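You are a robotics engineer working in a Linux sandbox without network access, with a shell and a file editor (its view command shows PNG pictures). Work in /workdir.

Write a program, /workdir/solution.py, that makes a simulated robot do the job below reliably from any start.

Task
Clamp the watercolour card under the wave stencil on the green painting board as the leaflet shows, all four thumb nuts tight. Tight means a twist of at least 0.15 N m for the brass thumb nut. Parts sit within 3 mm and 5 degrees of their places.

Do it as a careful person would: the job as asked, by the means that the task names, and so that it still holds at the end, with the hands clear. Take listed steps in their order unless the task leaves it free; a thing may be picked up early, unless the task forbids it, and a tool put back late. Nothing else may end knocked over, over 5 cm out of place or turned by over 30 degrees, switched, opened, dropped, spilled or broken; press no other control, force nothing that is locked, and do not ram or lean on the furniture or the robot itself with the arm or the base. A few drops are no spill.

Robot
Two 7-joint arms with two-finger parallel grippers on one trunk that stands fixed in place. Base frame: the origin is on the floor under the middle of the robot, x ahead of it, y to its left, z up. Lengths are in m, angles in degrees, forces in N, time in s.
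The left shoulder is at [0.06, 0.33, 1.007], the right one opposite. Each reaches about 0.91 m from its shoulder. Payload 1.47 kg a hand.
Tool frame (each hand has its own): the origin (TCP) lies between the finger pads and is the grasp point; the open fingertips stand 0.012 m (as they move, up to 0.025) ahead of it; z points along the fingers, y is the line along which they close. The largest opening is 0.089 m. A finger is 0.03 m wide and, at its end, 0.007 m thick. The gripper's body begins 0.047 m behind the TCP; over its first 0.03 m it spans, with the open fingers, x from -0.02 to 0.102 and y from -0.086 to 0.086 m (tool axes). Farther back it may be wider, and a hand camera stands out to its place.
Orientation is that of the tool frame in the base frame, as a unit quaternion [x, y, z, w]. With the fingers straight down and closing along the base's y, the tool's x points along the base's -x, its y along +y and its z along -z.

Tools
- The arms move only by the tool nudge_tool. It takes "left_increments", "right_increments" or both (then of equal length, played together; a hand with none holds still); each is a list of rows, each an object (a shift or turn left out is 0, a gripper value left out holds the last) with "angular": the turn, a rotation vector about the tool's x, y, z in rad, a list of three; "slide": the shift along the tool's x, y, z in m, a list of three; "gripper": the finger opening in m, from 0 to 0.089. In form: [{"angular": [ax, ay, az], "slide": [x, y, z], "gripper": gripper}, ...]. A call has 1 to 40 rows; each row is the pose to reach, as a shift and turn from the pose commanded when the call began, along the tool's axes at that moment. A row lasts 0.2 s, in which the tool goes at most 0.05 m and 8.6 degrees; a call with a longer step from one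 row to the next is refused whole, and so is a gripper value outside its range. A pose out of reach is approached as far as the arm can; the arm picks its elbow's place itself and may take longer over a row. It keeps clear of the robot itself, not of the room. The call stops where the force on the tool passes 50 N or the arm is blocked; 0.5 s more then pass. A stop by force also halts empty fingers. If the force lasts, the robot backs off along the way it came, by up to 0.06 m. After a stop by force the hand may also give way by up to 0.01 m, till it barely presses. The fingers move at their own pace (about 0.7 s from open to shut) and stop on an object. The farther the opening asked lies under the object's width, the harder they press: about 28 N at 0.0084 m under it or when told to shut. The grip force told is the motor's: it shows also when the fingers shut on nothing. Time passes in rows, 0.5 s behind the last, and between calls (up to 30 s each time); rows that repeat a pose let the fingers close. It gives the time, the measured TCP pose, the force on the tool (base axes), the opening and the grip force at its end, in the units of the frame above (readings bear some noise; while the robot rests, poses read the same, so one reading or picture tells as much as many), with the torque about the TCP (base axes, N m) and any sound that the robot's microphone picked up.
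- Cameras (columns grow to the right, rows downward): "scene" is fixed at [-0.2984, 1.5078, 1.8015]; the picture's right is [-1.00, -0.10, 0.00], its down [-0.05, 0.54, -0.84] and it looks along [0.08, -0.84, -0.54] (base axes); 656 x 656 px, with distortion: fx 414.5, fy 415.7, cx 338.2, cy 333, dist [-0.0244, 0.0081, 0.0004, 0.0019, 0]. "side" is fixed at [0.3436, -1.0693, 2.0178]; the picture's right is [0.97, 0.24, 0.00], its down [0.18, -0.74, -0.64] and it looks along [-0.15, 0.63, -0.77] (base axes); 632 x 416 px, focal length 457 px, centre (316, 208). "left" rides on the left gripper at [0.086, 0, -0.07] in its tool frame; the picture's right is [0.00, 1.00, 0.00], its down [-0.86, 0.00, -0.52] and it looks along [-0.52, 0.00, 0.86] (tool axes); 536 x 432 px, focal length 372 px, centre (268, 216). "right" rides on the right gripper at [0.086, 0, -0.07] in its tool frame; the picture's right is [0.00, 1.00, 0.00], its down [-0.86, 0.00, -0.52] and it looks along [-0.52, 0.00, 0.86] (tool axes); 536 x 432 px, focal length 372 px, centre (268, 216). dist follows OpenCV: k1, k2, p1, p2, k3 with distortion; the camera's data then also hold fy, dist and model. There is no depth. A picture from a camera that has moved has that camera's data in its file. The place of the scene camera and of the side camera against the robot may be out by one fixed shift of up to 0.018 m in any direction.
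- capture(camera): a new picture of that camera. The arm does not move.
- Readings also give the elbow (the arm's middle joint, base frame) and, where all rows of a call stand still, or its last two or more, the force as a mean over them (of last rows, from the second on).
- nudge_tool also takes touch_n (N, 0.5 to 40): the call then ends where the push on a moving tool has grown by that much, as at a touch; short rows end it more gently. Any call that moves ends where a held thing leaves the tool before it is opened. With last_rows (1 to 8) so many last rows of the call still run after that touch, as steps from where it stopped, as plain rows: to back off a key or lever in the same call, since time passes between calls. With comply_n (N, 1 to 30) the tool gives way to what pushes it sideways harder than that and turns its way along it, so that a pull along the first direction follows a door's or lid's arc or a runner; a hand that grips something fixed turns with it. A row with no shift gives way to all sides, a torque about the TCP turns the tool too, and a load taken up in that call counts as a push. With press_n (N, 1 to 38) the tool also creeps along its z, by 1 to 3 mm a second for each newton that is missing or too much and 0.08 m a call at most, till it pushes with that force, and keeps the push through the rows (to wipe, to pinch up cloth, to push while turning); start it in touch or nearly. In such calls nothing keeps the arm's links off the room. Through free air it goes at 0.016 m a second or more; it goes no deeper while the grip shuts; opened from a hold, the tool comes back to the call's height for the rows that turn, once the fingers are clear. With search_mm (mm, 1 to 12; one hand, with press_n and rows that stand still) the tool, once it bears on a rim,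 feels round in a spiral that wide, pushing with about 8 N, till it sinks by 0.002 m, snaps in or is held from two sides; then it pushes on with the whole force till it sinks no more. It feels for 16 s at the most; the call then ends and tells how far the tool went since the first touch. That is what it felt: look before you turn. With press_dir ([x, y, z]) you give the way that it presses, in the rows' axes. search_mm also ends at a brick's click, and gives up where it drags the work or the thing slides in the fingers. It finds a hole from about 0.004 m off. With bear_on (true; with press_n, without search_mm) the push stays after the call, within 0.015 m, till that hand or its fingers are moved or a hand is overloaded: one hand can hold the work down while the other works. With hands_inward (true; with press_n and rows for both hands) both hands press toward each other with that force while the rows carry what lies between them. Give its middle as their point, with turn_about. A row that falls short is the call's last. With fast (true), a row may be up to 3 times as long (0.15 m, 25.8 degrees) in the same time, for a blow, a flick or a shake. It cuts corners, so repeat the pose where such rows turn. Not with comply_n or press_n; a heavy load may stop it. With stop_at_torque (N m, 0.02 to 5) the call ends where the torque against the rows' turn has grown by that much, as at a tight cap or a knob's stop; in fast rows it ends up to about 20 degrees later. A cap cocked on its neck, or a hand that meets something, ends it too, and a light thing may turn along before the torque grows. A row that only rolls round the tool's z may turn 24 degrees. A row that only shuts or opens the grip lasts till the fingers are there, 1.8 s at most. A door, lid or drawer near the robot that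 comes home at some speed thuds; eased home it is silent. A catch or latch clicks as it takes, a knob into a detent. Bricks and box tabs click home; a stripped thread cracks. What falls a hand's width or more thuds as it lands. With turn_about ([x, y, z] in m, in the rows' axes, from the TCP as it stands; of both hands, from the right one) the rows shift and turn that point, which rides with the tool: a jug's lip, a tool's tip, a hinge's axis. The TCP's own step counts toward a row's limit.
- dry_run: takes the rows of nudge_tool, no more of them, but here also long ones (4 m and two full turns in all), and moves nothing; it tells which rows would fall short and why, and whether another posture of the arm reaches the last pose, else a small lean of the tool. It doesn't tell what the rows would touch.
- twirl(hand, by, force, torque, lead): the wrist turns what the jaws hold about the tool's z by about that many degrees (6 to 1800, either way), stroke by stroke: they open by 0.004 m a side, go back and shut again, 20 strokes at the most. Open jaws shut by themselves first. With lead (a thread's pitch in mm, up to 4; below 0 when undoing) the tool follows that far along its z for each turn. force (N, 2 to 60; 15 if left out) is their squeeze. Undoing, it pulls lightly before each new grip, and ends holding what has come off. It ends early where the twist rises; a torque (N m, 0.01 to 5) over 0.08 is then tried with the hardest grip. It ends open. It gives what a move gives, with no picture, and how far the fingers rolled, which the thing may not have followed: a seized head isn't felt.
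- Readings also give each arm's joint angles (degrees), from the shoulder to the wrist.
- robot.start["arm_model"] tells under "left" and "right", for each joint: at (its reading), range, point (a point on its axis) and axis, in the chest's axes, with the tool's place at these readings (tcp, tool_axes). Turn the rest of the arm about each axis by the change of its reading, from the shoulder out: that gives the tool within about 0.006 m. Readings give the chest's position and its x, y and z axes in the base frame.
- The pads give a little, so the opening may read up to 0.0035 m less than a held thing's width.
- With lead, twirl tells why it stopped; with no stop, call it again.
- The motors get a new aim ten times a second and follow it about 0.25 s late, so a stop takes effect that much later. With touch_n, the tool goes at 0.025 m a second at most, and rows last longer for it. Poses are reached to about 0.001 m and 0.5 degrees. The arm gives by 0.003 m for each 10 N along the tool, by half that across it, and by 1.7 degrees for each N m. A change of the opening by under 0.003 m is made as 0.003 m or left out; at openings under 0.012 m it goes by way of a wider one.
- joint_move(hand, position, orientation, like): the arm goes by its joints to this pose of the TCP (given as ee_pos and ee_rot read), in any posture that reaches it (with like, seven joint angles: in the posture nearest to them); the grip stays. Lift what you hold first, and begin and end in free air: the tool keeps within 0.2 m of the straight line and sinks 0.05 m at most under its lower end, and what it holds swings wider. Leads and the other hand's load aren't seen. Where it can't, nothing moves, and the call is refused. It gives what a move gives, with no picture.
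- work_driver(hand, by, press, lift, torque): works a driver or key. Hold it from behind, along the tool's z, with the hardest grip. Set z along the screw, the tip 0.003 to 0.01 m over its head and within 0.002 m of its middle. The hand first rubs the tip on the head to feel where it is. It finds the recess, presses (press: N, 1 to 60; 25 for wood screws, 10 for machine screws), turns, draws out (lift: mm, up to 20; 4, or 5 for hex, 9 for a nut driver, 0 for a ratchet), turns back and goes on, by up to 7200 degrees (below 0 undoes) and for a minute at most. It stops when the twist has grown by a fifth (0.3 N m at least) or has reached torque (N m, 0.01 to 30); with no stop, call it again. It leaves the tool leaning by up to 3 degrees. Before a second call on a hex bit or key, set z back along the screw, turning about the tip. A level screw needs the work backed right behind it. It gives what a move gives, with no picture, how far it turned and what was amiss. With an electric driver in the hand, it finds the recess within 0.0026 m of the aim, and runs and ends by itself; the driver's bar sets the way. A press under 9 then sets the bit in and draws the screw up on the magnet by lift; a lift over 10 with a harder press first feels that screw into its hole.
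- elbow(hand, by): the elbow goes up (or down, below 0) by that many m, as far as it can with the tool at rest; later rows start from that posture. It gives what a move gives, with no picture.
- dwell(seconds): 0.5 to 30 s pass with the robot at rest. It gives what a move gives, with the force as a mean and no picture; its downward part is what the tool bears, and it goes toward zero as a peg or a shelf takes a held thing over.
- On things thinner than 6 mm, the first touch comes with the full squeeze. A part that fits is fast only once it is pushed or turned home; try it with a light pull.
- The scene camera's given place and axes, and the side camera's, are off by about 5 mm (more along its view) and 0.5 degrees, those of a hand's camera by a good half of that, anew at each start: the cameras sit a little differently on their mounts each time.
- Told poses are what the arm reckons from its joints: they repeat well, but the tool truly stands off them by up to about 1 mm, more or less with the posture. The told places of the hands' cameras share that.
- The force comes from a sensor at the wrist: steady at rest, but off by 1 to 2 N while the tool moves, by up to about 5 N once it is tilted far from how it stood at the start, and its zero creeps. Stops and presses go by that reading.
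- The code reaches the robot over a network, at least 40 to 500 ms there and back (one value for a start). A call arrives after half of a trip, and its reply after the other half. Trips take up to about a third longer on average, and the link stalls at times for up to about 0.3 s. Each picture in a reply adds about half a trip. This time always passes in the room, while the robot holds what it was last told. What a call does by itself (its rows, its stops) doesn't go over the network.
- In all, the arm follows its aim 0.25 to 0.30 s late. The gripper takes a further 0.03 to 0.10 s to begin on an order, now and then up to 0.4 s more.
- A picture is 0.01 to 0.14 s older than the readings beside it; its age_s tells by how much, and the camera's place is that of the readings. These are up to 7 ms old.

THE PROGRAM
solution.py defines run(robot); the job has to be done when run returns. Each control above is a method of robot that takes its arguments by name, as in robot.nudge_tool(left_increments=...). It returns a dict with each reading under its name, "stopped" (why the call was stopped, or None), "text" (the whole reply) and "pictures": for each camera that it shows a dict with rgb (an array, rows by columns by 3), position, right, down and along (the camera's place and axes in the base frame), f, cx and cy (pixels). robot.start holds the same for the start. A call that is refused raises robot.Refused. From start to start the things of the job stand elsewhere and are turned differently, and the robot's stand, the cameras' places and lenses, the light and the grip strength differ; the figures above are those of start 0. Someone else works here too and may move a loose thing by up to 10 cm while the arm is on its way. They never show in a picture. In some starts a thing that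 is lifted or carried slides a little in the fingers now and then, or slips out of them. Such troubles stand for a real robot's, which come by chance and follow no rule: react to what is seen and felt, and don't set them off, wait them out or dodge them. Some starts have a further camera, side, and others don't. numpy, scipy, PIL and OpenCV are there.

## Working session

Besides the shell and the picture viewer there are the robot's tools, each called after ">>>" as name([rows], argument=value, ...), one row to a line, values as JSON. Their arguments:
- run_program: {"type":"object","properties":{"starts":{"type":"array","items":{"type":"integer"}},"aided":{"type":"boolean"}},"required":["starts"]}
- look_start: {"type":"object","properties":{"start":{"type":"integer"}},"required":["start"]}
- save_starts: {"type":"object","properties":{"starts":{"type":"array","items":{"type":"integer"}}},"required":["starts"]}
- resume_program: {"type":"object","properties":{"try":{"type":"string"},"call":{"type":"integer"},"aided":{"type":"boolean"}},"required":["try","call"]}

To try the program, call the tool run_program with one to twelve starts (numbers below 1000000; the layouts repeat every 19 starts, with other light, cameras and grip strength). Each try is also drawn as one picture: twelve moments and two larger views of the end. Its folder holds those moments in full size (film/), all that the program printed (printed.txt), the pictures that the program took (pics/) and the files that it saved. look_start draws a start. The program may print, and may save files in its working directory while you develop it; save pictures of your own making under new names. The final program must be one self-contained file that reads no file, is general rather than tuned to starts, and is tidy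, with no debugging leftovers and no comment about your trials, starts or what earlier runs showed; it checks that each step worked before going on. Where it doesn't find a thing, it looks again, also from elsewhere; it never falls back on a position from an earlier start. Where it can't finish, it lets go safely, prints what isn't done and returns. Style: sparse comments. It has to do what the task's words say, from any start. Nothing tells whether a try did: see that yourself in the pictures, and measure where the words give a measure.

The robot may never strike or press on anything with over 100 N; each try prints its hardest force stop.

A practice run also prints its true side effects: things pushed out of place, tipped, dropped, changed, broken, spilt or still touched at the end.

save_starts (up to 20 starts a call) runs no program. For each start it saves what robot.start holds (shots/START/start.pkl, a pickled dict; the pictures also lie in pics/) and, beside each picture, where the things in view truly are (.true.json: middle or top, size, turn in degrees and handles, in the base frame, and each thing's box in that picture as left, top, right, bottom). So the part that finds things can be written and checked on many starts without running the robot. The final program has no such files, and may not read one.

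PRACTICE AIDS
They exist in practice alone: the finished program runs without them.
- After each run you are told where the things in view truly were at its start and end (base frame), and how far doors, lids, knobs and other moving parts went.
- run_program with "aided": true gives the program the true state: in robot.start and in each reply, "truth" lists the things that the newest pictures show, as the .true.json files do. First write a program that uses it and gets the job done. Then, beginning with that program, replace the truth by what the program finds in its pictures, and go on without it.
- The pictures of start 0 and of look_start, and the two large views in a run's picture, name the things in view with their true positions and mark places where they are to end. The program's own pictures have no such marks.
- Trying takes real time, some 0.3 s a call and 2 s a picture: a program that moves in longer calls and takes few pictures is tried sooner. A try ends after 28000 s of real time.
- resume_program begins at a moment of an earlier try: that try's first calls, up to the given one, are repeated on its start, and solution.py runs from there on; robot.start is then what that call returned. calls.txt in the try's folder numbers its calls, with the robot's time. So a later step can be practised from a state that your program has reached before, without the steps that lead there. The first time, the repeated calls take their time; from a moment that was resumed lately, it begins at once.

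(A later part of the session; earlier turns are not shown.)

```bash
cd /workdir; cat src/scene.py src/plan.py
```

```text
TABLE = 0.74
WORK_AREA = ((0.33, -0.65), (1.0, 0.6))
LEAST_SCORE = {NUT: 0.33, BAR: 0.36, STENCIL: 0.4, CARD: 0.4}


def best(things):
    return max(things, key=lambda thing: thing.score, default=None)


def around(point, reach):
    return point[:2] - reach, point[:2] + reach


class Scene:
    """What stands where; fitted parts are kept in the board's frame."""

    def __init__(self):
        self.board = None
        self.fixtures, self.loose, self.fitted = {}, [], []

    def on_board(self, part):
        return part.moved(self.board.p, self.board.R)

    def things(self):
        board = [self.board, *map(self.on_board, self.fitted)] if self.board else []
        return [*self.fixtures.values(), *self.loose, *board]

    def clearance(self, points, skip=None):
        """The least distance to anything, for each set of points."""
        gap = points[..., 2] - TABLE
        for thing in self.things():
            if thing is not skip:
                gap = np.minimum(gap, thing.distance(points))
        return gap.min(-1)

    def support(self, points):
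        """The height of the flat top under each point."""
        height = np.full(len(points), TABLE)
        for base in self.things():
            if base.shape in (PLATE, REST, BOARD, STENCIL):
                for centre, half, rounded in base.shape.solids:
                    over = (np.abs(base.local(points) - centre)[:, :2] < half[:2]).all(1) & (not rounded)
                    height[over] = height[over].clip(base.p[2] + centre[2] + half[2])
        return height

    def lies_level(self, thing):
        """Whether the thing's middle is borne by the highest top under it."""
        core = thing.middle + 0.002 * np.array([X, -X, Y, -Y])
        return self.support(core).min() >= self.support(thing.outline).max() - 0.001

    def settle(self, guess, views):
        """The way of lying that fits the pictures best."""
        shape = guess.shape
        level = Thing(shape, at_height(guess.p, self.support(guess.p[None])[0]), guess.R)
        if shape is STENCIL:
            return refine(refine(level, views, (0.003, 0.003, 0.003, 0, 0, 2)), views,
                          (0.001, 0.001, 0.002, 1, 1, 0.5), (1.5, 1.0))
        level = refine(level, views, (0.003, 0.003, 0, 0, 0, 2 * (shape is not NUT)))
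        ways, blurs = [level], (1.5, 1.0)
        raised = Thing(shape, at_height(level.p, self.support(level.outline).min() + 0.005), level.R)
        if not self.lies_level(level):
            spread = (0.002, 0.002, 0.002, 10, 10, 0) if shape is NUT else (0.002, 0.002, 0.003, 3, 6, 1.5)
            ways = [refine(raised, views, spread, prior=0.005)]
        if shape is BAR and best(ways).score < 0.6:
            for roll in (-33, 33):
                rolled = raised.turned(turn(level.R[:, 1], roll))
                ways.append(refine(rolled, views, (0.003, 0.002, 0.002, 2, 6, 1.5), prior=0.004))
        if shape is NUT:
            others = [refine(level.turned(turn(X, 180)), views, (0.002, 0.002, 0, 0, 0, 0), blurs)]
            face = at_height(level.p, self.support(level.outline).min() + 0.016)
            for R in (turn(heading(a), 45) for a in range(0, 360, 45) if best(ways).score < 0.6):
                tipped = Thing(NUT, face - 0.014 * R[:, 2], R)
                others.append(refine(tipped, views, (0.002, 0.002, 0.0015, 9, 9, 0), blurs, 0.004))
            odd = [way for way in others if 30 < way.tilt < 62 or way.tilt > 170]
            ways += [way for way in odd if way.score > ways[0].score + 0.02 * self.lies_level(level)]
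        way = best(ways)
        if shape is BAR and 0.01 < way.tilt < 8 and self.lies_level(way):
            flat = Thing(BAR, at_height(way.p, self.support(way.p[None])[0]), turn(UP, way.yaw))
            flat = refine(flat, views, (0.001, 0.001, 0, 0, 0, 0.5), blurs)
            way = flat if flat.score > way.score - 0.04 else way
        return way

    def find(self, shape, views, area, count, heights=(0.004,)):
        """Up to count things of this shape that are not yet fitted, the clearest first."""
        leaflet, found = self.fixtures.get(LEAFLET), []
        for guess in [g for h in heights for g in proposals(shape, views, TABLE + h, area, count + 3)]:
            if not leaflet or leaflet.distance(guess.p) > 0:
                thing = self.settle(guess, views)
                beside = thing.middle + 0.02 * np.array([heading(a) for a in range(0, 360, 30)])
                alone = shape is not NUT or colour_share(thing, views, beside) < 0.25
                if thing.score > LEAST_SCORE[shape] and colour_share(thing, views) > 0.3 and alone:
                    found.append(thing)
        kept = [self.on_board(part) for part in self.fitted if part.shape is shape]
        taken = len(kept)
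        for thing in sorted(found, key=lambda thing: -thing.score):
            if all(other.distance(thing.middle) > 0.006 for other in kept):
                thing.views = seen_in(thing, views)
                kept.append(thing)
        return kept[taken:taken + count]

    def find_board(self, views, calibrate=False):
        guesses = [refine(g, views, (0.003, 0.003, 0, 0, 0, 2)) for g in proposals(BOARD, views, TABLE, WORK_AREA, 4)]
        guesses.sort(key=lambda guess: -guess.score)
        fits = []
        for guess, quarter in product(([self.board] if self.board else []) + guesses, (0, 90)):
            yaw = guess.yaw + quarter
            if self.board:
                yaw = self.board.yaw + wrap(yaw - self.board.yaw, 180)
            fits.append(fit_board(Thing(BOARD, guess.p, turn(UP, yaw)), views, (10, 5, 3, 2), calibrate))
            if fits[-1].score > 0.7:
                break
        found = bool(fits) and best(fits).score > 0.55
        if found:
            self.board = best(fits)
        return found

    def find_fixtures(self, views):
        for foot in proposals(LEAFLET_FOOT, views, TABLE, ((self.board.p[0], -0.6), (1.1, 0.6)), 1):
            if foot.score > 0.2:
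                self.fixtures[LEAFLET] = Thing(LEAFLET, foot.p, foot.R @ turn(X, LEAFLET_SLOPE))
        spread = (0.002, 0.002, 0, 0, 0, 1.5)
        rests = []
        for guess in proposals(REST, views, TABLE, WORK_AREA, 3):
            guess = refine(guess, views, spread, (1.5,))
            for rest in (guess, guess.turned(turn(UP, 180))):
                card = Thing(STANDING_CARD, rest.world(SLOT), rest.R)
                card = refine(card, views, (0.003, 0.002, 0, 2, 0, 0.7), prior=0.01)
                bare = colour_share(rest, views, rest.world(patch((-0.07, 0, 0.07), (0.06, 0.068), 0.008)))
                rests.append((card.score * rest.score * bare, rest, card))
        self.fixtures.pop(STANDING_CARD, None)
        if rests:
            _, rest, card = max(rests, key=lambda entry: entry[0])
            if card.score > 0.28 and not self.fitted:
                self.fixtures.update({REST: rest, STANDING_CARD: card})
        plates = [refine(g, views, spread, (1.5,)) for g in proposals(PLATE, views, TABLE, WORK_AREA, 4)]
        plate = best(p for p in plates if REST not in self.fixtures or self.fixtures[REST].distance(p.p) > 0.05)
        if plate and plate.score > 0.45:
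            self.fixtures[PLATE] = plate


HOVER = 0.06
STUD_REACH = 0.71
TURN_RADIUS = 0.12

# height and width of the gripped band, the fingertips' depth past it, turns about the part, shifts along the pads
GRIPS = {
    NUT: (0.0095, 0.025, 0.007, range(0, 360, 10), (0, 0.004, 0.008)),
    BAR: (0.005, 0.018, 0.0032, (90, 270), (0, 0.015, 0.03, 0.045)),
    STENCIL: (0.012, 0.016, 0.0075, range(0, 360, 15), (0,)),
}
# extra opening, room to spare beside the fingers, cost
MARGINS = ((0.018, 0.003, 0), (0.012, 0.002, 1), (0.008, 0.0005, 3))

Grasp = namedtuple("Grasp", "arm p R opening cost")


def tool_for(held, goal):
    """The tool pose that brings a held thing to the goal."""
    R = goal.R @ held.R.T
    return goal.p - R @ held.p, R


def squared(held):
    """A held part as the pads square it up and centre it."""
    if held.shape is BAR:
        axis = held.R[:, np.abs(held.R[1]).argmax()]
        held = held.turned(swivel(axis, Y * np.sign(axis[1])))
    elif abs(held.R[1, 2]) < 0.5:
        held = held.turned(swivel(held.R[:, 2], unit(held.R[:, 2] * [1, 0, 1])))
        if held.shape is NUT:
            held = held.turned(swivel(held.R[:, 0], Y))
    return held.moved(-held.middle[1] * Y, np.eye(3))


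def hand_at(p, R, points):
    return p[..., None, :] + points @ np.swapaxes(R, -1, -2)


def reaches(arm, p, R, *offsets):
    return all(arm.posture(p + offset, R) is not None for offset in (0, *offsets))


def stud_distance(arm, stud):
    return np.linalg.norm((stud - arm.shoulder)[..., :2], axis=-1)


def grip_poses(part, square):
    """Tool poses on a part with their costs; square ones hold a nut as it is screwed on."""
    height, _, depth, yaws, shifts = GRIPS[part.shape]
    frames = [(part.R, 0)]
    if part.shape is BAR and not square:
        level = swivel(part.R[:, 0], unit(at_height(part.R[:, 0], 0))) @ part.R
        frames += [(level @ turn(Y, roll), 1 + abs(roll) / 4) for roll in (-8, 0, 8)]
    leans = np.arange(-30, 31, 10) if part.tilt < 25 or part.shape is not NUT else np.arange(-60, 61, 10)
    if part.shape is NUT and square:
        leans, shifts = [0], shifts[:2]
    steps = np.array([(side * shift, rise, 0.8 * i * i + 500 * rise) for i, shift in enumerate(shifts)
                      for side in {1, -1 if shift else 1} for rise in (0, 0.002, 0.004, 0.006)])
    places, turns, costs = [], [], []
    for frame, extra in frames:
        if frame[2, 2] < -0.5:
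            frame = frame @ turn(Y, 180)
        for yaw, lean in product(yaws, leans):
            R = frame @ tool_down(yaw, lean)
            tilt = np.degrees(np.arccos(min(-R[2, 2], 1)))
            corner = 0 if part.shape is NUT else 0.015 * abs(np.tan(np.radians(lean)))
            along = frame @ heading(yaw) if part.shape is BAR else R[:, 0]
            tips = steps[:, :1] * along + (depth - corner - steps[:, 1:2] - fingertip(0.02)) * R[:, 2]
            if tilt < 42:
                places.append(part.world(height * UP) + tips)
                turns += [R] * len(steps)
                costs.append(steps[:, 2] + extra + (tilt / 15) ** 2 + abs(lean) / 20)
    if not places:
        return np.zeros((0, 3)), np.zeros((0, 3, 3)), np.zeros(0)
    return np.concatenate(places), np.array(turns), np.concatenate(costs)


def seat_pose(scene, arm, held, seat, spare=0.0):
    """The tool pose that puts the held part on its seat with some reach to spare, or None."""
    goal = scene.on_board(seat)
    if held.shape is NUT:
        R = tool_down(bearing(goal.p - arm.shoulder) - 25)
        square = held.R[2, 2] < -np.cos(np.radians(9)) and stud_distance(arm, goal.p) < STUD_REACH + 0.006 - spare
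        return (goal.p - R @ held.p, R) if square else None
    width = GRIPS[held.shape][1]
    hand = hand_points(width, width + 0.012)
    poses = [tool_for(held, way) for way in (goal, goal.turned(turn(UP, 180)))]
    for p, R in sorted(poses, key=lambda pose: angle(arm.R.T @ pose[1]) - 3000 * min(arm.slack(*pose), 0.06)):
        if R[2, 2] < -0.75 and arm.slack(p + 0.04 * UP, R) > 0.005 + 2 * spare and reaches(arm, p, R, 0.04 * UP):
            if scene.clearance(hand_at(p + 0.003 * UP, R, hand)) > 0.001 + spare / 4:
                return p, R
    return None


def plan_grasp(scene, arms, part, seat=None, avoid=()):
    """The cheapest grasp with room for the hand; given a seat, one that can also put the part there."""
    places, turns, costs = grip_poses(part, seat is not None)
    width, options = GRIPS[part.shape][1], []
    for arm in arms:
        slack = np.minimum(arm.slack(places, turns), arm.slack(places - 0.028 * turns[..., 2], turns))
        extra = angle(arm.R.T @ turns) / 250 + (slack < 0.015) + 3 * np.linalg.norm(part.p - arm.shoulder)
        for R in avoid:
            extra += 4 * (angle(R.T @ turns) < 25)
        options += [(costs[i] + extra[i] + price, i, arm, width + gap, pad)
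                    for i in np.flatnonzero(slack > 0.007) for gap, pad, price in MARGINS]
    if part.shape is NUT and seat is not None:
        options = [o for o in options if stud_distance(o[2], scene.on_board(seat).p) < STUD_REACH]
    hands = {width + gap: hand_points(width, width + gap, pad) for gap, pad, _ in MARGINS}
    options.sort(key=lambda option: option[0])
    for start in range(0, min(len(options), 9000), 150):
        batch = options[start:start + 150]
        points = np.array([hand_at(places[i], turns[i], hands[opening]) for _, i, _, opening, _ in batch])
        for (cost, i, arm, opening, _), gap in zip(batch, scene.clearance(points, part)):
            p, R = places[i], turns[i]
            if gap > 0.0012 and (seat is None or seat_pose(scene, arm, squared(part.seen_from(p, R)), seat, 0.006)):
                if reaches(arm, p, R, -0.028 * R[:, 2]):
                    return Grasp(arm, p, R, opening, cost)
    return None


def choose_part(scene, arms, parts, seat):
    """The handiest part, and its seat unless it is better laid flat and taken anew first."""
    options = []
    for part, (goal, price) in product(parts, ((seat, 0), (None, 4))):
        plan = plan_grasp(scene, arms, part, goal)
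        if plan:
            options.append((plan.cost + price + 30 * max(0, 0.5 - part.score), part, goal))
    return min(options, key=lambda option: option[0])[1:] if options else (None, None)


def free_spots(scene, shape):
    """Level places on the fitted stencil and on the parts' plate that have room for a part."""
    bases = [(scene.on_board(part), 0.04, 0.05) for part in scene.fitted if part.shape is STENCIL]
    bases += [(scene.fixtures[PLATE], 0.055, 0.055)] if PLATE in scene.fixtures else []
    for base, dx, dy in bases:
        for x, y, yaw in product((-dx, 0, dx), (-dy, 0, dy), (0, 90) if shape is BAR else (0,)):
            spot = Thing(shape, base.world([x, y, base.shape.size[2]]), turn(UP, base.yaw + yaw))
            top = spot.outline[spot.outline[:, 2] > spot.p[2] + 0.009]
            if np.ptp(scene.support(top)) < 0.001 and scene.clearance(top) > 0.006:
                yield spot


def plan_set_down(scene, arm, spot):
    """The tool pose that lays the held part most nearly flat on the spot: (cost, p, R) or None."""
    held, options = arm.held, []
    hand = hand_points(arm.width, arm.width + 0.012, 0.002)
    yaws = range(0, 360, 30) if held.shape is NUT else (0, 180)
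    for yaw, share in product(yaws, (0, 0.3, 0.6)):
        R = tool_for(held, spot.turned(turn(UP, yaw)))[1]
        R = swivel(R[:, 2], -UP, share) @ R
        part, fingers = held.moved(np.zeros(3), R), hand @ R.T
        bottom = part.outline[:, 2].min()
        drop = max(0, bottom - fingers[:, 2].min() + 0.001)
        p = at_height(spot.p - part.middle, spot.p[2] - bottom + drop)
        if R[2, 2] < -0.7 and arm.slack(p + 0.04 * UP, R) > 0.008:
            options.append((part.tilt / 10 + 500 * drop + angle(arm.R.T @ R) / 250, p, R))
    for cost, p, R in sorted(options, key=lambda option: option[0]):
        if scene.clearance(hand_at(p + 0.001 * UP, R, hand)) > 0.0015 and reaches(arm, p, R, 0.04 * UP):
            return cost, p, R
    return None


def plan_drag(scene, arms):
    """The shortest shift of the board that lets a hand turn above every stud."""
    board, leaflet = scene.board, scene.fixtures.get(LEAFLET)
    shifts = plan_grid((-0.15, -0.1), (0.0201, 0.1001), 0, 0.005).reshape(-1, 3).round(4)
    studs = board.world(STUDS) + shifts[:, None]
    spare = np.where(shifts.any(1), 0.008, 0)
    fine = np.min([stud_distance(arm, studs) for arm in arms], 0).max(1) < STUD_REACH - 0.002 - spare
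    if leaflet:
        rim = [TURN_RADIUS * heading(a) + 0.105 * UP for a in range(0, 360, 20)]
        fine &= leaflet.distance(studs[:, :, None] + rim).min((1, 2)) > 0.004 + spare
    outline = np.concatenate([board.outline - z * UP for z in (0.006, 0.014)])
    cost = np.linalg.norm(shifts, axis=1)
    for thing in [*scene.fixtures.values(), *scene.loose]:
        gaps = np.min([thing.distance(outline + share * shifts[:, None]).min(1) for share in (0.5, 1)], 0)
        cost += (gaps < min(0.006, thing.distance(outline).min() - 0.001)) * (0.1 - 10 * gaps.clip(None, 0))
    return shifts[fine][cost[fine].argmin()] if fine.any() else None


def plan_card_lay(scene, arm):
    """Tool poses that stand the held card's far edge in the recess, leaning over it, the best first."""
    options = []
    for side, flip, slope in product((-1, 1), (-1, 1), (35, 42, 50)):
        way = side * scene.board.R[:, 0]
        z = way * np.cos(np.radians(slope)) - UP * np.sin(np.radians(slope))
        x = flip * scene.board.R[:, 1]
        R = np.column_stack([x, np.cross(z, x), z])
        held = arm.held.moved(np.zeros(3), R)
        p = scene.board.world(0.016 * UP) + 0.052 * way - held.p
        q = arm.posture(p, R)
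        if q is not None and reaches(arm, p, R, 0.05 * UP) and arm.slack(p + 0.05 * UP, R) > 0.008:
            gap = scene.clearance(hand_at(p, R, hand_points(0.002, 0.07)))
            if gap > 0.001:
                awkward = np.abs(q - arm.q).max() / 100 + max(0, 12 - abs(q[5])) / 3
                options.append((slope / 3 + awkward - 300 * min(gap, 0.006), p, R))
    return [option[1:] for option in sorted(options, key=lambda option: option[0])]
```

```bash
cd /workdir; sed -n 1,300p src/job.py
```

```text
SURVEY = {"right": ((0.56, -0.42), (0.72, -0.36), (0.72, -0.12), (0.56, -0.18), (0.58, 0.02)),
          "left": ((0.58, 0.4), (0.7, 0.24), (0.56, 0.22), (0.62, 0.04))}
SEATS = ([Thing(STENCIL, 0.018 * UP, np.eye(3))]
         + [Thing(BAR, (x, 0, 0.02), np.eye(3)) for x in (-0.068, 0.068)]
         + [Thing(NUT, stud + 0.03 * UP, np.eye(3)) for stud in STUDS])
NAMES = {STENCIL: "the stencil", BAR: "a clamp bar", NUT: "a thumb nut"}
HELD_SPREADS = {NUT: (0.0006, 0.0015, 0.001, 4, 0, 0), BAR: (0.0005, 0.002, 0.0015, 2.5, 0, 0.3),
                STENCIL: (0.0015, 0.0015, 0.001, 1, 1, 1.5)}
CARD_GRIP = 0.088
PITCH = 1.0
TIGHT = 0.22


class Lost(Exception):
    """A thing is not where it was thought to be."""


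class Unfinished(Exception):
    pass


class Job:
    def __init__(self, robot):
        self.robot, self.scene = robot, Scene()
        self.arms = [Arm(robot, "right"), Arm(robot, "left")]
        self.surveys = 0
        self.card_laid = False

    # Moving

    def travel(self, arm, p, R):
        """Swing to a pose, rising as far as the way requires."""
        points = hand_points(arm.width, arm.width)[::2]
        if arm.held:
            points = np.vstack([points, arm.held.outline])
        ends = [self.scene.clearance(hand_at(*pose, points)) for pose in ((arm.p, arm.R), (p, R))]
        arm.raise_elbow()
        routes = []
        for rise in (0, 0.03, 0.06, 0.1, 0.15, 0.22):
            level = max(min(arm.p[2], p[2]) + rise, 0 if self.scene.board else 1.03)
            start = arm.drawn_in(at_height(arm.p, level), arm.R) if level > arm.p[2] else arm.p
            end = arm.drawn_in(at_height(p, level), R) if level > p[2] else p
            q = arm.posture(end, R)
            if q is not None:
                gap = self.scene.clearance(hand_at(*arm.path(start, q), points)).min()
                routes.append((gap, start, end, q))
                if gap > min(0.025, min(ends) - 0.003):
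                    break
        if not routes:
            raise Lost
        _, start, end, q = max(routes, key=lambda route: route[0])
        if start is not arm.p:
            arm.slide(start, hold=0)
            self.check_hold(arm)
        arm.follow(q)
        self.check_hold(arm)
        if np.linalg.norm(arm.p - end) > 0.02 or angle(arm.R.T @ R) > 6:
            arm.swing(end, R, q)
            self.check_hold(arm)
        arm.slide(p, R)
        self.check_hold(arm)
        if np.linalg.norm(arm.p - p) > 0.01:
            raise Lost

    def go(self, arm, p, R):
        if np.linalg.norm(p - arm.p) < 0.03 and angle(arm.R.T @ R) < 15:
            arm.slide(p, R)
            self.check_hold(arm)
        else:
            self.travel(arm, p, R)

    def park(self, arm):
        place = np.array([0.4, 0.5 * arm.side, 1.08])
        if np.linalg.norm(arm.p - place) > 0.03:
            self.travel(arm, place, arm.R if arm.held and reaches(arm, place, arm.R) else tool_down(180))

    def make_way(self, arm):
        for other in self.arms:
            if other is not arm:
                self.park(other)

    def check_hold(self, arm):
        if arm.held and arm.width < 0.4 * arm.held.shape.size.min():
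            arm.held = None
            raise Lost

    def let_go(self, arm, opening, back=0.05):
        arm.grip(opening)
        arm.held = None
        arm.slide(arm.drawn_in(arm.p - back * arm.R[:, 2], arm.R), step=0.025)

    # Looking

    def look(self, arm):
        picture = self.robot.capture(camera=arm.hand)["pictures"][arm.hand]
        view = View(arm, picture, arm.p, arm.R, arm.width)
        if arm.held and arm.held.shape in GRIPS:
            self.refit_held(arm, view)
            view.hide(arm.held.moved(arm.p, arm.R).outline)
        return view

    def refit_held(self, arm, view):
        """Follow a part that slides or pivots between the pads."""
        spread = HELD_SPREADS[arm.held.shape]
        fit = refine(arm.held.moved(arm.p, arm.R), [view], spread, prior=0.003)
        if fit.score < 0.52:
            held, pads = squared(arm.held), 0.02 * UP
            for pivot, slide in product((-24, -16, -8, 0, 8, 16, 24), (0, 0.004)):
                R = turn(Y, pivot)
                way = held.moved(pads - R @ pads + slide * UP, R).moved(arm.p, arm.R)
                way = refine(way, [view], spread, prior=0.003)
                way.score -= 0.04
                fit = best([fit, way])
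        if fit.score > 0.36:
            arm.held = fit.seen_from(arm.p, arm.R)

    def view_from(self, arm, point, turned, distance, lean=0):
        """Look at a point; turned is the camera's heading, counted from straight outward."""
        R = tool_down(bearing(point - arm.shoulder) + turned, lean)
        p = point - R @ ([0.086, 0, -0.07] + distance * unit([-0.4, 0, 1]))
        self.travel(arm, arm.drawn_in(p, R), R)
        return self.look(arm)

    def sweep(self, arm):
        self.make_way(arm)
        if not arm.held:
            arm.grip(0.089)
        shift = np.array([0, 0.04, -0.04])[self.surveys % 3]
        views = []
        for x, y in SURVEY[arm.hand]:
            R = tool_down(180, -31)
            self.travel(arm, arm.drawn_in(np.array([x - abs(shift) / 2, y + shift, 1.06]), R), R)
            views.append(self.look(arm))
        if arm.grey is None:
            arm.grey = table_grey(views)
        return views

    def calibrate(self):
        """Fit each hand camera's mount to the board's frame line."""
        for _ in range(3):
            self.scene.board, sweeps = None, {arm: self.sweep(arm) for arm in self.arms}
            self.surveys += 1
            if self.scene.find_board(sweeps[self.arms[0]], True) or self.scene.find_board(sweeps[self.arms[1]], True):
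                board = self.scene.board
                for arm, views in sweeps.items():
                    arm.mount = fit_board(board, views, (10, 5, 3, 2), True).mount
                self.scene.find_fixtures(sum(sweeps.values(), []))
                for arm, views in sweeps.items():
                    self.make_way(arm)
                    close = [self.view_from(arm, board.middle, *how)
                             for how in ((180, 0.24, -15), (80, 0.21), (-80, 0.22))]
                    fit = fit_board(board, views + close, (12, 6, 3, 2, 2), True)
                    if fit.score < 0.7:
                        break
                    arm.mount, self.scene.board = fit.mount, fit
                else:
                    return self.take_stock(sum(sweeps.values(), []))
        raise Unfinished("the painting board was not found")

    def survey(self):
        free = [arm for arm in self.arms if not arm.held or arm.held.shape in (BAR, NUT)]
        views = sum((self.sweep(arm) for arm in free), [])
        self.surveys += 1
        self.scene.find_board(views)
        self.take_stock(views, (0.004, 0.02))

    def take_stock(self, views, heights=(0.004,)):
        scene = self.scene
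        scene.loose = []
        scene.find_fixtures(views)
        in_use = scene.fitted + [arm.held for arm in self.arms if arm.held]
        for shape in (STENCIL, BAR, NUT):
            count = sum(seat.shape is shape for seat in SEATS) - sum(part.shape is shape for part in in_use)
            if count:
                scene.loose += scene.find(shape, views, WORK_AREA, count, (0.016,) if shape is STENCIL else heights)

    def refit_board(self, *views):
        board = fit_board(self.scene.board, views, (12, 6, 3, 2))
        if board.score < 0.35:
            raise Lost
        self.scene.board = board

    def refit_part(self, part, view):
        scene = self.scene
        reach = 0.025 + part.shape.size.max() * 0.6
        height = part.p[2] - TABLE
        found = scene.find(part.shape, part.views + [view], around(part.middle, reach), 2, (height,))
        fit = min(found, key=lambda thing: np.linalg.norm(thing.middle - part.middle), default=None)
        if fit and np.linalg.norm(fit.middle - part.middle) < 0.025:
            if fit.tilt < 1:
                fit = refine(fit, [view], (0.0007, 0.0007, 0, 0, 0, 0.3), (1.0,), 0.005)
            if rating(fit, [view]) > LEAST_SCORE[part.shape]:
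                part.p, part.R, part.score, part.views = fit.p, fit.R, fit.score, part.views + [view]
                return
        raise Lost

    # Taking and putting down

    def grasp(self, part, seat=None):
        """Close a hand on the part; None if no grasp will do."""
        arms, avoid, looks = self.arms, [], 0
        while len(avoid) < 4:
            plan = plan_grasp(self.scene, arms, part, seat, avoid)
            if plan is None:
                return None
            arm, p, R = plan[:3]
            hover = arm.drawn_in(p - HOVER * R[:, 2], R)
            arrived = looks and np.linalg.norm(arm.p - hover) < 0.012 and angle(arm.R.T @ R) < 12
            self.make_way(arm)
            if not arrived:
                self.go(arm, hover, R)
                if looks < 3:
                    arm.grip(0.07)
                    self.refit_part(part, self.look(arm))
                    looks += 1
                    continue
            arm.slide(p - 0.028 * R[:, 2], R, grip=plan.opening, step=0.012, hold=2)
            arm.slide(p, R, step=0.002, touch_n=4)
            if np.linalg.norm(arm.p - p) < 0.004:
                if arm.reply["stopped"]:
                    arm.slide(arm.p - 0.002 * R[:, 2])
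                arm.grip(0)
                if self.note_hold(arm, part):
                    return arm
            self.let_go(arm, plan.opening, HOVER)
            part.views, looks = [], 0
            avoid.append(R)
        raise Lost

    def note_hold(self, arm, part):
        held, width = part.seen_from(arm.p, arm.R), GRIPS[part.shape][1]
        if not 0.009 < arm.width < width + 0.002:
            return False
        if arm.width < 0.8 * width:
            held = held.turned(swivel(held.R[:, 2], Y * np.sign(held.R[1, 2])))
        arm.held = squared(held)
        return True

    def pick_up(self, part, seat=None):
        arm = self.grasp(part, seat)
        if arm:
            self.scene.loose.remove(part)
            arm.slide(arm.drawn_in(arm.p + 0.05 * UP, arm.R), step=0.015)
            self.check_hold(arm)
            self.look(arm)
        return arm

    def set_down(self, arm, seat=None):
        """Lay the held part flat where it can be taken anew for its seat."""
        options = []
        for spot in free_spots(self.scene, arm.held.shape):
            pose = plan_set_down(self.scene, arm, spot)
            if pose:
                again = plan_grasp(self.scene, self.arms, spot, seat) if seat else None
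                options.append((pose[0] + (again.cost if again else 20), *pose[1:], spot))
        if not options:
            raise Unfinished("there is no room to lay a part down")
        _, p, R, spot = min(options, key=lambda option: option[0])
        self.travel(arm, p + 0.04 * UP, R)
        arm.slide(p + 0.008 * UP, R, step=0.012)
        arm.slide(p - 0.001 * UP, R, step=0.001, touch_n=3)
        self.let_go(arm, arm.width + 0.012)
        spot.score = 0.5
        self.scene.loose.append(spot)
        return spot

    # The card

    def card_grip(self, arm, card, leans):
        foot = card.world(0.012 * UP) - 0.012 * UP
        outward = card.R[:, 1] * np.sign(card.R[:, 1] @ (foot - arm.shoulder))
        for lean, flip in product(leans, (90, -90)):
            tip = turn(np.cross(outward, UP), lean)
            R = tip @ tool_down(bearing(outward) + flip)
            p = foot + CARD_GRIP * tip[:, 2] if lean < 5 else card.world(0.116 * UP)
            if arm.slack(p + 0.025 * UP, R) > 0.006 and reaches(arm, p, R, 0.025 * UP):
                return p, R
        return None

    def take_card(self):
        scene = self.scene
        for _ in range(3):
            card = scene.fixtures.get(STANDING_CARD)
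            if card is None:
                raise Lost
            arm = min(self.arms, key=lambda arm: stud_distance(arm, card.p))
            self.make_way(arm)
            pose = self.card_grip(arm, card, (0, 1.5, 3, 10, 15, 20))
            if pose is None:
                raise Unfinished("the card is out of reach")
            p, R = pose
            self.travel(arm, arm.drawn_in(at_height(p, TABLE + 0.178), R), R)
            fit = refine(card, [self.look(arm)], (0.0005, 0.002, 0, 1, 0, 0.7), prior=0.01)
            if fit.score < 0.3:
                raise Lost
            p, R = self.card_grip(arm, fit, (0, 1.5, 3, 10, 15, 20)) or pose
            arm.slide(p - (TABLE + 0.152 - p[2]) * R[:, 2], R, grip=0.04, step=0.012, hold=2)
            if arm.slide(p, R, step=0.002, touch_n=4):
```

```bash
cd /workdir; sed -n 300,561p src/job.py; cat src/dev.py
```

```text
            if arm.slide(p, R, step=0.002, touch_n=4):
                self.let_go(arm, 0.04)
                raise Lost
            if R[2, 2] > -0.995:
                self.draw_rest_nearer(arm, fit)
                continue
            arm.grip(0)
            if arm.width < 0.001:
                self.let_go(arm, 0.04)
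                raise Lost
            held = fit.seen_from(arm.p, arm.R)
            across = X * np.sign(held.R[0, 0])
            arm.held = Thing(STANDING_CARD, held.p * [1, 0, 1], np.column_stack([across, np.cross(-UP, across), -UP]))
            del scene.fixtures[STANDING_CARD]
            arm.slide(arm.p - 0.025 * arm.R[:, 2], step=0.005, hold=0)
            arm.slide(arm.drawn_in(arm.p + 0.045 * UP, arm.R), step=0.02)
            self.check_hold(arm)
            return arm
        raise Lost

    def draw_rest_nearer(self, arm, card):
        """With the fingers loosely round the card, draw its rest into reach."""
        need = min(stud_distance(arm, card.p) - 0.71, 0.035)
        way = unit(at_height(-arm.R[:, 2], 0))
        arm.grip(0.014)
        arm.slide(arm.p + (need + 0.016) * way, step=0.002, touch_n=12)
        self.let_go(arm, 0.04)
        self.survey()

    def lay_card(self, arm):
        scene = self.scene
        self.make_way(arm)
        self.refit_board(self.view_from(arm, scene.board.middle, -80, 0.33))
        for p, R in plan_card_lay(scene, arm):
            try:
                self.travel(arm, p + 0.05 * UP, R)
            except self.robot.Refused:
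                continue
            arm.slide(p + 0.008 * UP, R, step=0.015)
            arm.slide(p, R, step=0.002, touch_n=3)
            self.check_hold(arm)
            arm.rows([{"gripper": width} for width in (0.02, 0.04, 0.06, 0.07)])
            arm.held = None
            arm.slide(arm.p - 0.055 * arm.R[:, 2], step=0.01, hold=0)
            arm.slide(arm.drawn_in(arm.p + 0.06 * UP, arm.R))
            return
        raise Unfinished("the card cannot be laid on the board")

    def see_card(self, arm):
        """The flat card in the board's frame, or None."""
        scene = self.scene
        views = [self.view_from(arm, scene.board.middle, turned, 0.25) for turned in (-80, 80)]
        self.refit_board(*views)
        card = scene.on_board(Thing(CARD, 0.016 * UP, np.eye(3)))
        guesses = [card] + proposals(CARD, views, card.p[2], around(card.p, 0.16), 2)
        fits = [refine(guess, views, (0.002, 0.002, 0.0005, 0.5, 0.5, 1.5)) for guess in guesses]
        fit = best(fit for fit in fits if colour_share(fit, views) > 0.8)
        return fit.seen_from(scene.board.p, scene.board.R) if fit and fit.score > LEAST_SCORE[CARD] else None

    def centre_card(self, arm, card):
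        """Drag the flat card into the recess under the fingertips."""
        board = self.scene.board
        p = self.scene.on_board(card).middle + (fingertip(0) + 0.001) * UP
        R = tool_down(bearing(p - arm.shoulder) - 120)
        arm.grip(0)
        self.travel(arm, p + 0.03 * UP, R)
        arm.slide(p + 0.005 * UP, R)
        arm.slide(p - 0.004 * UP, R, step=0.001, touch_n=2)
        shift, spin = arm.R.T @ board.R @ at_height(-card.p, 0), np.radians(wrap(card.yaw, 180)) * UP
        shares = np.r_[np.zeros(4), np.linspace(0, 1, 16), 1, 1]
        arm.rows([{"slide": (share * shift).tolist(), "angular": (share * spin).tolist()} for share in shares], press_n=3)
        self.let_go(arm, 0, 0.04)
        arm.grip(0.089)

    def fit_card(self):
        arm = next((arm for arm in self.arms if arm.held), None)
        if arm is None and STANDING_CARD in self.scene.fixtures:
            arm = self.take_card()
        if arm:
            self.lay_card(arm)
        arm = arm or min(self.arms, key=lambda arm: stud_distance(arm, self.scene.board.p))
        self.make_way(arm)
        for _ in range(5):
            card = self.see_card(arm)
            if card is None or card.p[2] < 0.013:
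                raise Lost
            if np.abs(card.p[:2]).max() < 0.0016 and abs(wrap(card.yaw, 180)) < 1.5:
                self.card_laid = True
                return
            self.centre_card(arm, card)
        raise Lost

    # The stencil, the bars and the nuts

    def line_up(self, arm, seat):
        """Bring the held part just above the studs and return the tool pose at its seat, or None."""
        self.make_way(arm)
        rise = (STUD_TOP - seat.p[2]) * UP
        pose = seat_pose(self.scene, arm, arm.held, seat)
        if pose:
            self.go(arm, pose[0] + rise + 0.018 * UP, pose[1])
            view = self.look(arm)
            if seat.shape is not STENCIL:
                self.refit_board(view)
            pose = seat_pose(self.scene, arm, arm.held, seat)
        if pose:
            self.go(arm, pose[0] + rise + 0.004 * UP, pose[1])
            arm.slide(pose[0] + rise + 0.003 * UP, pose[1])
            self.check_hold(arm)
        return pose

    def press_down(self, arm, rows, force, **options):
        arm.rows(rows, press_n=force, press_dir=(arm.R.T @ -UP).tolist(), **options)
        self.check_hold(arm)

    def lower_over_studs(self, arm, seat, p, R, attempt):
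        arm.slide(p - 0.002 * UP, R, step=0.001, touch_n=3)
        self.check_hold(arm)
        on_top = p[2] + STUD_TOP - seat.p[2] - 0.004
        if arm.p[2] > on_top:
            self.press_down(arm, [{}] * 5, 5, search_mm=3)
        if p[2] + 0.0015 < arm.p[2] < on_top:
            self.press_down(arm, [{}] * 8, 6)
        if arm.p[2] > p[2] + 0.004:
            return False
        self.let_go(arm, arm.width + 0.012, 0.07)
        return True

    def start_thread(self, arm, seat, p, R, attempt):
        arm.slide(p + 0.002 * UP, R, step=0.001, touch_n=3)
        if attempt:
            self.press_down(arm, [{}] * 5, 5, search_mm=3)
        stroke = [{"angular": [0, 0, a]} for a in np.radians(np.arange(1, 38) * 8.0)]
        self.press_down(arm, stroke, 3, turn_about=(arm.held.p * [1, 1, 0]).tolist())
        place = arm.p
        caught = arm.slide(place + 0.005 * UP, step=0.001, touch_n=3)
        self.check_hold(arm)
        if caught:
            arm.slide(place)
            arm.grip(0.035)
            nut, arm.held = arm.held.moved(arm.p, arm.R), None
            arm.slide(at_height(nut.p, self.scene.board.p[2] + STUD_TOP + 0.028))
        return bool(caught)

    def tighten(self, arm, seat):
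        lowest = self.scene.on_board(seat).p[2] + 0.0285
        for _ in range(5):
            if arm.p[2] < lowest:
                arm.slide(at_height(arm.p, lowest))
            lead = min(PITCH, 200 * (arm.p[2] - lowest) + 0.05)
            stopped = arm.read(self.robot.twirl(hand=arm.hand, by=1800, lead=lead, torque=TIGHT))
            if stopped and "torque asked" in stopped:
                break
        else:
            raise Unfinished("a thumb nut does not tighten")
        self.let_go(arm, 0.04, 0.07)

    def check_seated(self, seat):
        """Look whether the part sits on its seat; if not, it counts as loose again."""
        scene = self.scene
        arm = min(self.arms, key=lambda arm: np.linalg.norm(arm.p - scene.board.p))
        self.make_way(arm)
        arm.grip(0.089)
        for turned in (-80, 80, 180):
            view = self.view_from(arm, (scene.board.middle + scene.on_board(seat).middle) / 2, turned, 0.25)
            self.refit_board(view)
            goal = scene.on_board(seat)
            fit = refine(goal, [view], (0.001, 0.001, 0.001, 0, 0, 0.5), prior=0.003)
            if fit.score > 0.4 and colour_share(fit, [view]) > 0.4 and np.linalg.norm(fit.p - goal.p) < 0.003:
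                return fit
        scene.fitted.remove(seat)
        raise Lost

    def fit_part(self, seat):
        scene = self.scene
        arm = next((arm for arm in self.arms if arm.held), None)
        part, attempt = None, 0
        for _ in range(5):
            if seat in scene.fitted:
                return self.check_seated(seat)
            if arm is None:
                parts = [part] if part else [thing for thing in scene.loose if thing.shape is seat.shape]
                part, goal = choose_part(scene, self.arms, parts, seat)
                arm = part and (self.pick_up(part, goal) or self.pick_up(part))
                if arm is None:
                    raise Lost
            pose = self.line_up(arm, seat)
            if pose is None:
                if seat.shape is STENCIL:
                    raise Unfinished("the stencil cannot be brought over the board")
                arm, part = None, self.set_down(arm, seat)
            elif (self.start_thread if seat.shape is NUT else self.lower_over_studs)(arm, seat, *pose, attempt):
                if seat.shape is NUT:
                    self.tighten(arm, seat)
                scene.fitted.append(seat)
            else:
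                arm.slide(arm.drawn_in(arm.p + 0.03 * UP, arm.R), step=0.008)
                attempt += 1
                if seat.shape is STENCIL:
                    break
        raise Lost

    def bring_board_into_reach(self):
        """Draw the board by the stencil's knob."""
        scene = self.scene
        for _ in range(3):
            shift = plan_drag(scene, self.arms)
            if shift is None or not shift.any():
                return
            stencil = scene.on_board(scene.fitted.pop(0))
            scene.loose.append(stencil)
            try:
                arm = self.grasp(stencil)
            finally:
                scene.loose.remove(stencil)
                scene.fitted.insert(0, SEATS[0])
            if arm is None:
                return
            start, arm.held = arm.p, None
            arm.slide(arm.p + shift, step=0.005, touch_n=20)
            scene.board.p += at_height(arm.p - start, 0)
            self.let_go(arm, 0.034)
            self.refit_board(self.view_from(arm, scene.board.middle, -80, 0.28))

    def step(self, action, *arguments):
        """Try a step, taking stock anew whenever something has gone astray."""
        for attempt in range(5):
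            try:
                if attempt:
                    self.survey()
                return action(*arguments)
            except (Lost, self.robot.Refused):
                pass
        raise Unfinished("a part could not be found or fitted")

    def work(self):
        self.calibrate()
        if not self.card_laid:
            self.step(self.fit_card)
        for seat in SEATS:
            if seat not in self.scene.fitted:
                if seat.shape is not STENCIL:
                    self.step(self.bring_board_into_reach)
                self.step(self.fit_part, seat)

    def finish(self):
        for arm in self.arms:
            if arm.held:
                arm.slide(at_height(arm.p, TABLE + 0.02), step=0.01, touch_n=3)
                self.let_go(arm, arm.width + 0.012)
            self.park(arm)


def run(robot):
    job = Job(robot)
    try:
        job.work()
    except (Unfinished, Lost, robot.Refused) as trouble:
        left = [] if job.card_laid else ["the card"]
        left += [NAMES[seat.shape] for seat in SEATS if seat not in job.scene.fitted]
        print(f"Stopped: {trouble}. Not fitted: {', '.join(left)}.")
    job.finish()


import builtins as _b, time as _t, pickle as _pk, traceback as _tb, functools as _ft
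_log=open('log.txt','w')
def log(*a): _b.print(*a,file=_log,flush=True)
np.set_printoptions(suppress=True,linewidth=220,precision=4)
_SN={id(v):k for k,v in list(globals().items()) if isinstance(v,Shape)}
def _r(x):
    if isinstance(x,Thing): return f"<{_SN[id(x.shape)]} {(x.p*1e3).round(1)} y{x.yaw:.1f} t{x.tilt:.1f} s{x.score:.2f}>"
    if isinstance(x,Arm): return x.hand
    if isinstance(x,Grasp): return f"G({x.arm.hand} {(x.p*1e3).round(1)} {_r(x.R)} o{x.opening:.3f} c{x.cost:.1f})"
    if isinstance(x,np.ndarray): return f"R(y{bearing(-x[:,0]):.0f} t{np.degrees(np.arccos(min(1,-x[2,2]))):.0f})" if x.ndim==2 else str((x*1e3).round(1))
    if isinstance(x,(tuple,list)): return '('+' '.join(map(_r,x))+')'
    if isinstance(x,(View,Scene,Job)): return ''
    if isinstance(x,float): return f'{x:.4g}'
    return str(x)[:60]
_now=[0]; _depth=[0]; _calls=[0]; _shots=[]; _T={}
def _wrap(owner,name,after=None):
    f=getattr(owner,name) if owner else globals()[name]
    @_ft.wraps(f)
    def g(*a,**k):
        if owner is Job and not after: log(f"{_now[0]:.0f}#{_calls[0]}"+' '*_depth[0],'>',name,_r(a[1:]))
        _depth[0]+=1
        try: r=f(*a,**k)
        except Exception as e:
            log(f"{_now[0]:.0f}#{_calls[0]}"+' '*_depth[0],'!',name,type(e).__name__,str(e)[:200],'line',_tb.extract_tb(e.__traceback__)[-1].lineno); raise
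        finally: _depth[0]-=1
        if after:
            s=after(r,*a,**k)
            if s is not None: log(f"{_now[0]:.0f}#{_calls[0]}"+' '*_depth[0],'=',name,s)
        return r
    setattr(owner,name,g) if owner else globals().__setitem__(name,g)
def _st(s): return f"{s.hand} {(s.p*1e3).round(1)} {_r(s.R)} F{s.force.round(1)} w{s.width*1e3:.1f} J3 {s.q[2]:.0f} J7 {s.q[6]:.0f} {(s.reply['stopped'] or '')[:70]} {s.reply.get('sound','') or ''}"
for n in 'calibrate survey centre_card take_card draw_rest_nearer lay_card fit_part pick_up set_down lower_over_studs start_thread tighten finish'.split():
    if hasattr(Job,n): _wrap(Job,n)
_wrap(Job,'take_stock',lambda r,s,*a:'\n      '.join(map(_r,s.scene.things())))
_wrap(Job,'refit_board',lambda r,s,*a:_r(s.scene.board))
_wrap(Job,'refit_part',lambda r,s,p,v:_r(p)+f' {rating(p,[v]):.2f}')
_wrap(Job,'refit_held',lambda r,s,a,v:_r(a.held)+' pitch %.1f'%np.degrees(np.arcsin(a.held.R[0,2])))
_wrap(Job,'note_hold',lambda r,s,a,p:f"{r} {_r(a.held)} w{a.width*1e3:.1f}")
_wrap(Job,'see_card',lambda r,*a:_r(r))
_wrap(Job,'check_seated',lambda r,*a:_r(r))
_wrap(Job,'line_up',lambda r,s,a,seat:_r(r)+' '+_st(a))
_wrap(None,'choose_part',lambda r,*a:None)
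_wrap(None,'plan_drag',lambda r,*a:_r(r) if r is None or r.any() else None)
_wrap(Arm,'rows',lambda r,s,rows,**k:f"{list(k)} {_st(s)}" if k or r or s.reply.get('sound') else None)
_wrap(Arm,'swing',lambda r,s,*a:_st(s))
_wrap(Arm,'follow',lambda r,s,q:_st(s)+str((s.q-q).round()) if r or abs(s.q[2])>55 else None)
_look=Job.look
def _keep(s,arm):
    held=arm.held; v=_look(s,arm); _shots.append(dict(call=_calls[0],hand=arm.hand,p=arm.p,R=arm.R,width=arm.width,mount=arm.mount,grey=arm.grey,
        held=held and (_SN[id(held.shape)],held.p,held.R),pic=s.robot.pic)); return v
Job.look=_keep
class _Robot:
    def __init__(s,r): s.r=r; s.start=r.start; s.Refused=r.Refused
    def __getattr__(s,n):
        f=getattr(s.r,n)
        def g(**k):
            _calls[0]+=1
            if n=='twirl' and _QUICK: return dict(s.last,stopped='torque asked')
            try: r=f(**k)
            except s.Refused as e: log('REFUSED',n,str(e)[:300]); raise
            if n=='capture': s.pic=r['pictures'][k['camera']]
            else: s.last=r
            _now[0]=r.get('time_s',_now[0])
            if n=='twirl': log('   twirl',k,{q:r.get(q) for q in('fingers rolled','strokes','stopped','sound')},r[k['hand']+'_ee_pos'],r[k['hand']+'_moment'])
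            for t in r.get('truth',[]):
                if 'card' in t['name'] and _EXP and n!='capture': log('      card',_calls[0],_now[0],t['centre'],t['yaw'],t.get('tilt'),'tcp',r['left_ee_pos'],r['left_gripper_width'],r['left_finger_force'],'dist %.1f'%(1e3*np.linalg.norm(np.subtract(t['centre'],r['left_ee_pos']))))
                if 'tilt' not in t: continue
                key=(t['name'],tuple(t['centre']),t['tilt'])
                if key not in _T:
                    _T[key]=1
                    if _now[0]>150: log('      truth',t['name'][:14],t['centre'],t['yaw'],t['tilt'])
            return r
        return g
_states={}; _STATE=None; _EXP=None
def _pt(t): return t and (_SN[id(t.shape)],t.p,t.R,t.score)
def _ut(t): return t and Thing(globals()[t[0]],*t[1:])
def _save(j):
    sc=j.scene; st=j.robot.r.start
    _states[_calls[0]]=dict(model=j.model,board=_pt(sc.board),fix=[_pt(t) for t in sc.fixtures.values()],loose=[_pt(t) for t in sc.loose],fitted=[SEATS.index(t) for t in sc.fitted],
        arms=[(a.mount,a.grey,_pt(a.held)) for a in j.arms],card=j.card_laid,surveys=j.surveys)
_init=Job.__init__
def _init2(j,robot):
    if _STATE: robot.start=dict(robot.dwell(seconds=0.5),**_STATE['model'])
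    j.model={k:robot.start[k] for k in('arm_model','chest position')}
    _init(j,robot)
    if _STATE:
        S=_STATE; sc=j.scene; sc.board=_ut(S['board']); sc.fixtures={t.shape:t for t in map(_ut,S['fix'])}; sc.loose=list(map(_ut,S['loose'])); sc.fitted=[SEATS[i] for i in S['fitted']]
        for a,(m,g,h) in zip(j.arms,S['arms']): a.mount,a.grey,a.held=m,g,_ut(h)
        j.card_laid,j.surveys=S['card'],S['surveys']; j.calibrate=lambda:None
    if _EXP: j.work=lambda:_EXP(j)
Job.__init__=_init2
def _saving(name):
    f=getattr(Job,name)
    def g(j,*a,**k): _save(j); return f(j,*a,**k)
    g.__name__=name; setattr(Job,name,g)
for n in('fit_card','lay_card','see_card','fit_part','line_up','survey'): _saving(n)
_run=run
def run(robot):
    t=_t.process_time()
    try: _run(_Robot(robot))
    except Exception: log(_tb.format_exc()); _b.print('CRASH',_tb.format_exc()[-120:])
    log('end',_now[0],'cpu',_t.process_time()-t); _pk.dump(_shots,open('shots.pkl','wb')); _pk.dump(_states,open('states.pkl','wb'))
```

```bash
cd /workdir; tools/lg 022_start71 0 130 140 | head -30; echo ...; tools/lg 022_start71 1120 1400 150
```

```text
0#0 > calibrate ()
...
1234#374 = refit_board <BOARD [656.2 38.6 740. ] y84.2 t0.0 s0.72>
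1234#374 = check_seated <NUT [714.7 101.7 770.2] y84.1 t0.0 s0.61>
1234#374 > fit_part (<NUT [68. 52. 30.] y0.0 t0.0 s0.00>)
1234#374 > pick_up (<NUT [ 783.2 -553.8 745. ] y-0.0 t33.5 s0.33> None)
1250#382 = refit_part <NUT [ 782.6 -553.3 746.2] y0.0 t32.6 s0.34> 0.33
1260#384 = rows [touch_n] right [ 774. -553.3 772.1] R(y-180 t12) F[0.3 0.3 0.8] w42.8 J3 -9 J7 -26 
1261#385 = note_hold True <NUT [ 2.5 -0. 27.9] y90.0 t159.9 s0.34> w26.0
1263#387 = refit_held <NUT [ 2.5 -0. 27.9] y90.0 t159.9 s0.34> pitch -20.1
1263#387 = line_up None right [ 773.4 -553.3 822.4] R(y180 t12) F[-0.1 0.3 0.3] w26.0 J3 -9 J7 -25 
1263#387 > set_down (right <NUT [68. 52. 30.] y0.0 t0.0 s0.00>)
1273#391 = rows [touch_n] right [ 538.5 -295.4 783.9] R(y177 t14) F[0.6 0.3 0.8] w26.0 J3 -9 J7 2 r4 TOUCH
1276#393 > pick_up (<NUT [ 533.6 -295.4 748. ] y87.0 t0.0 s0.50> <NUT [68. 52. 30.] y0.0 t0.0 s0.00>)
1281#397 ! refit_part Lost line 1117
1281#397 ! pick_up Lost line 1117
1281#397 ! fit_part Lost line 1117
1281#397 > survey ()
1333#432 = take_stock <LEAFLET [855.7 120. 740. ] y-90.0 t63.0 s0.00>
 <REST [609.2 277. 740. ] y-89.1 t0.0 s0.47>
 <PLATE [ 591.2 -243.5 740. ] y87.1 t0.0 s0.77>
 <BOARD [655.7 38.9 740. ] y84.2 t0.0 s0.68>
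 <STENCIL [655.7 38.9 758. ] y84.2 t0.0 s0.00>
 <BAR [648.9 -28.8 760. ] y84.2 t0.0 s0.00>
 <BAR [662.6 106.5 760. ] y84.2 t0.0 s0.00>
 <NUT [700.6 -34. 770. ] y84.2 t0.0 s0.00>
 <NUT [597.2 -23.6 770. ] y84.2 t0.0 s0.00>
 <NUT [714.3 101.3 770. ] y84.2 t0.0 s0.00>
1333#432 > fit_part (<NUT [68. 52. 30.] y0.0 t0.0 s0.00>)
1333#432 ! fit_part Lost line 1405
1333#432 > survey ()
```

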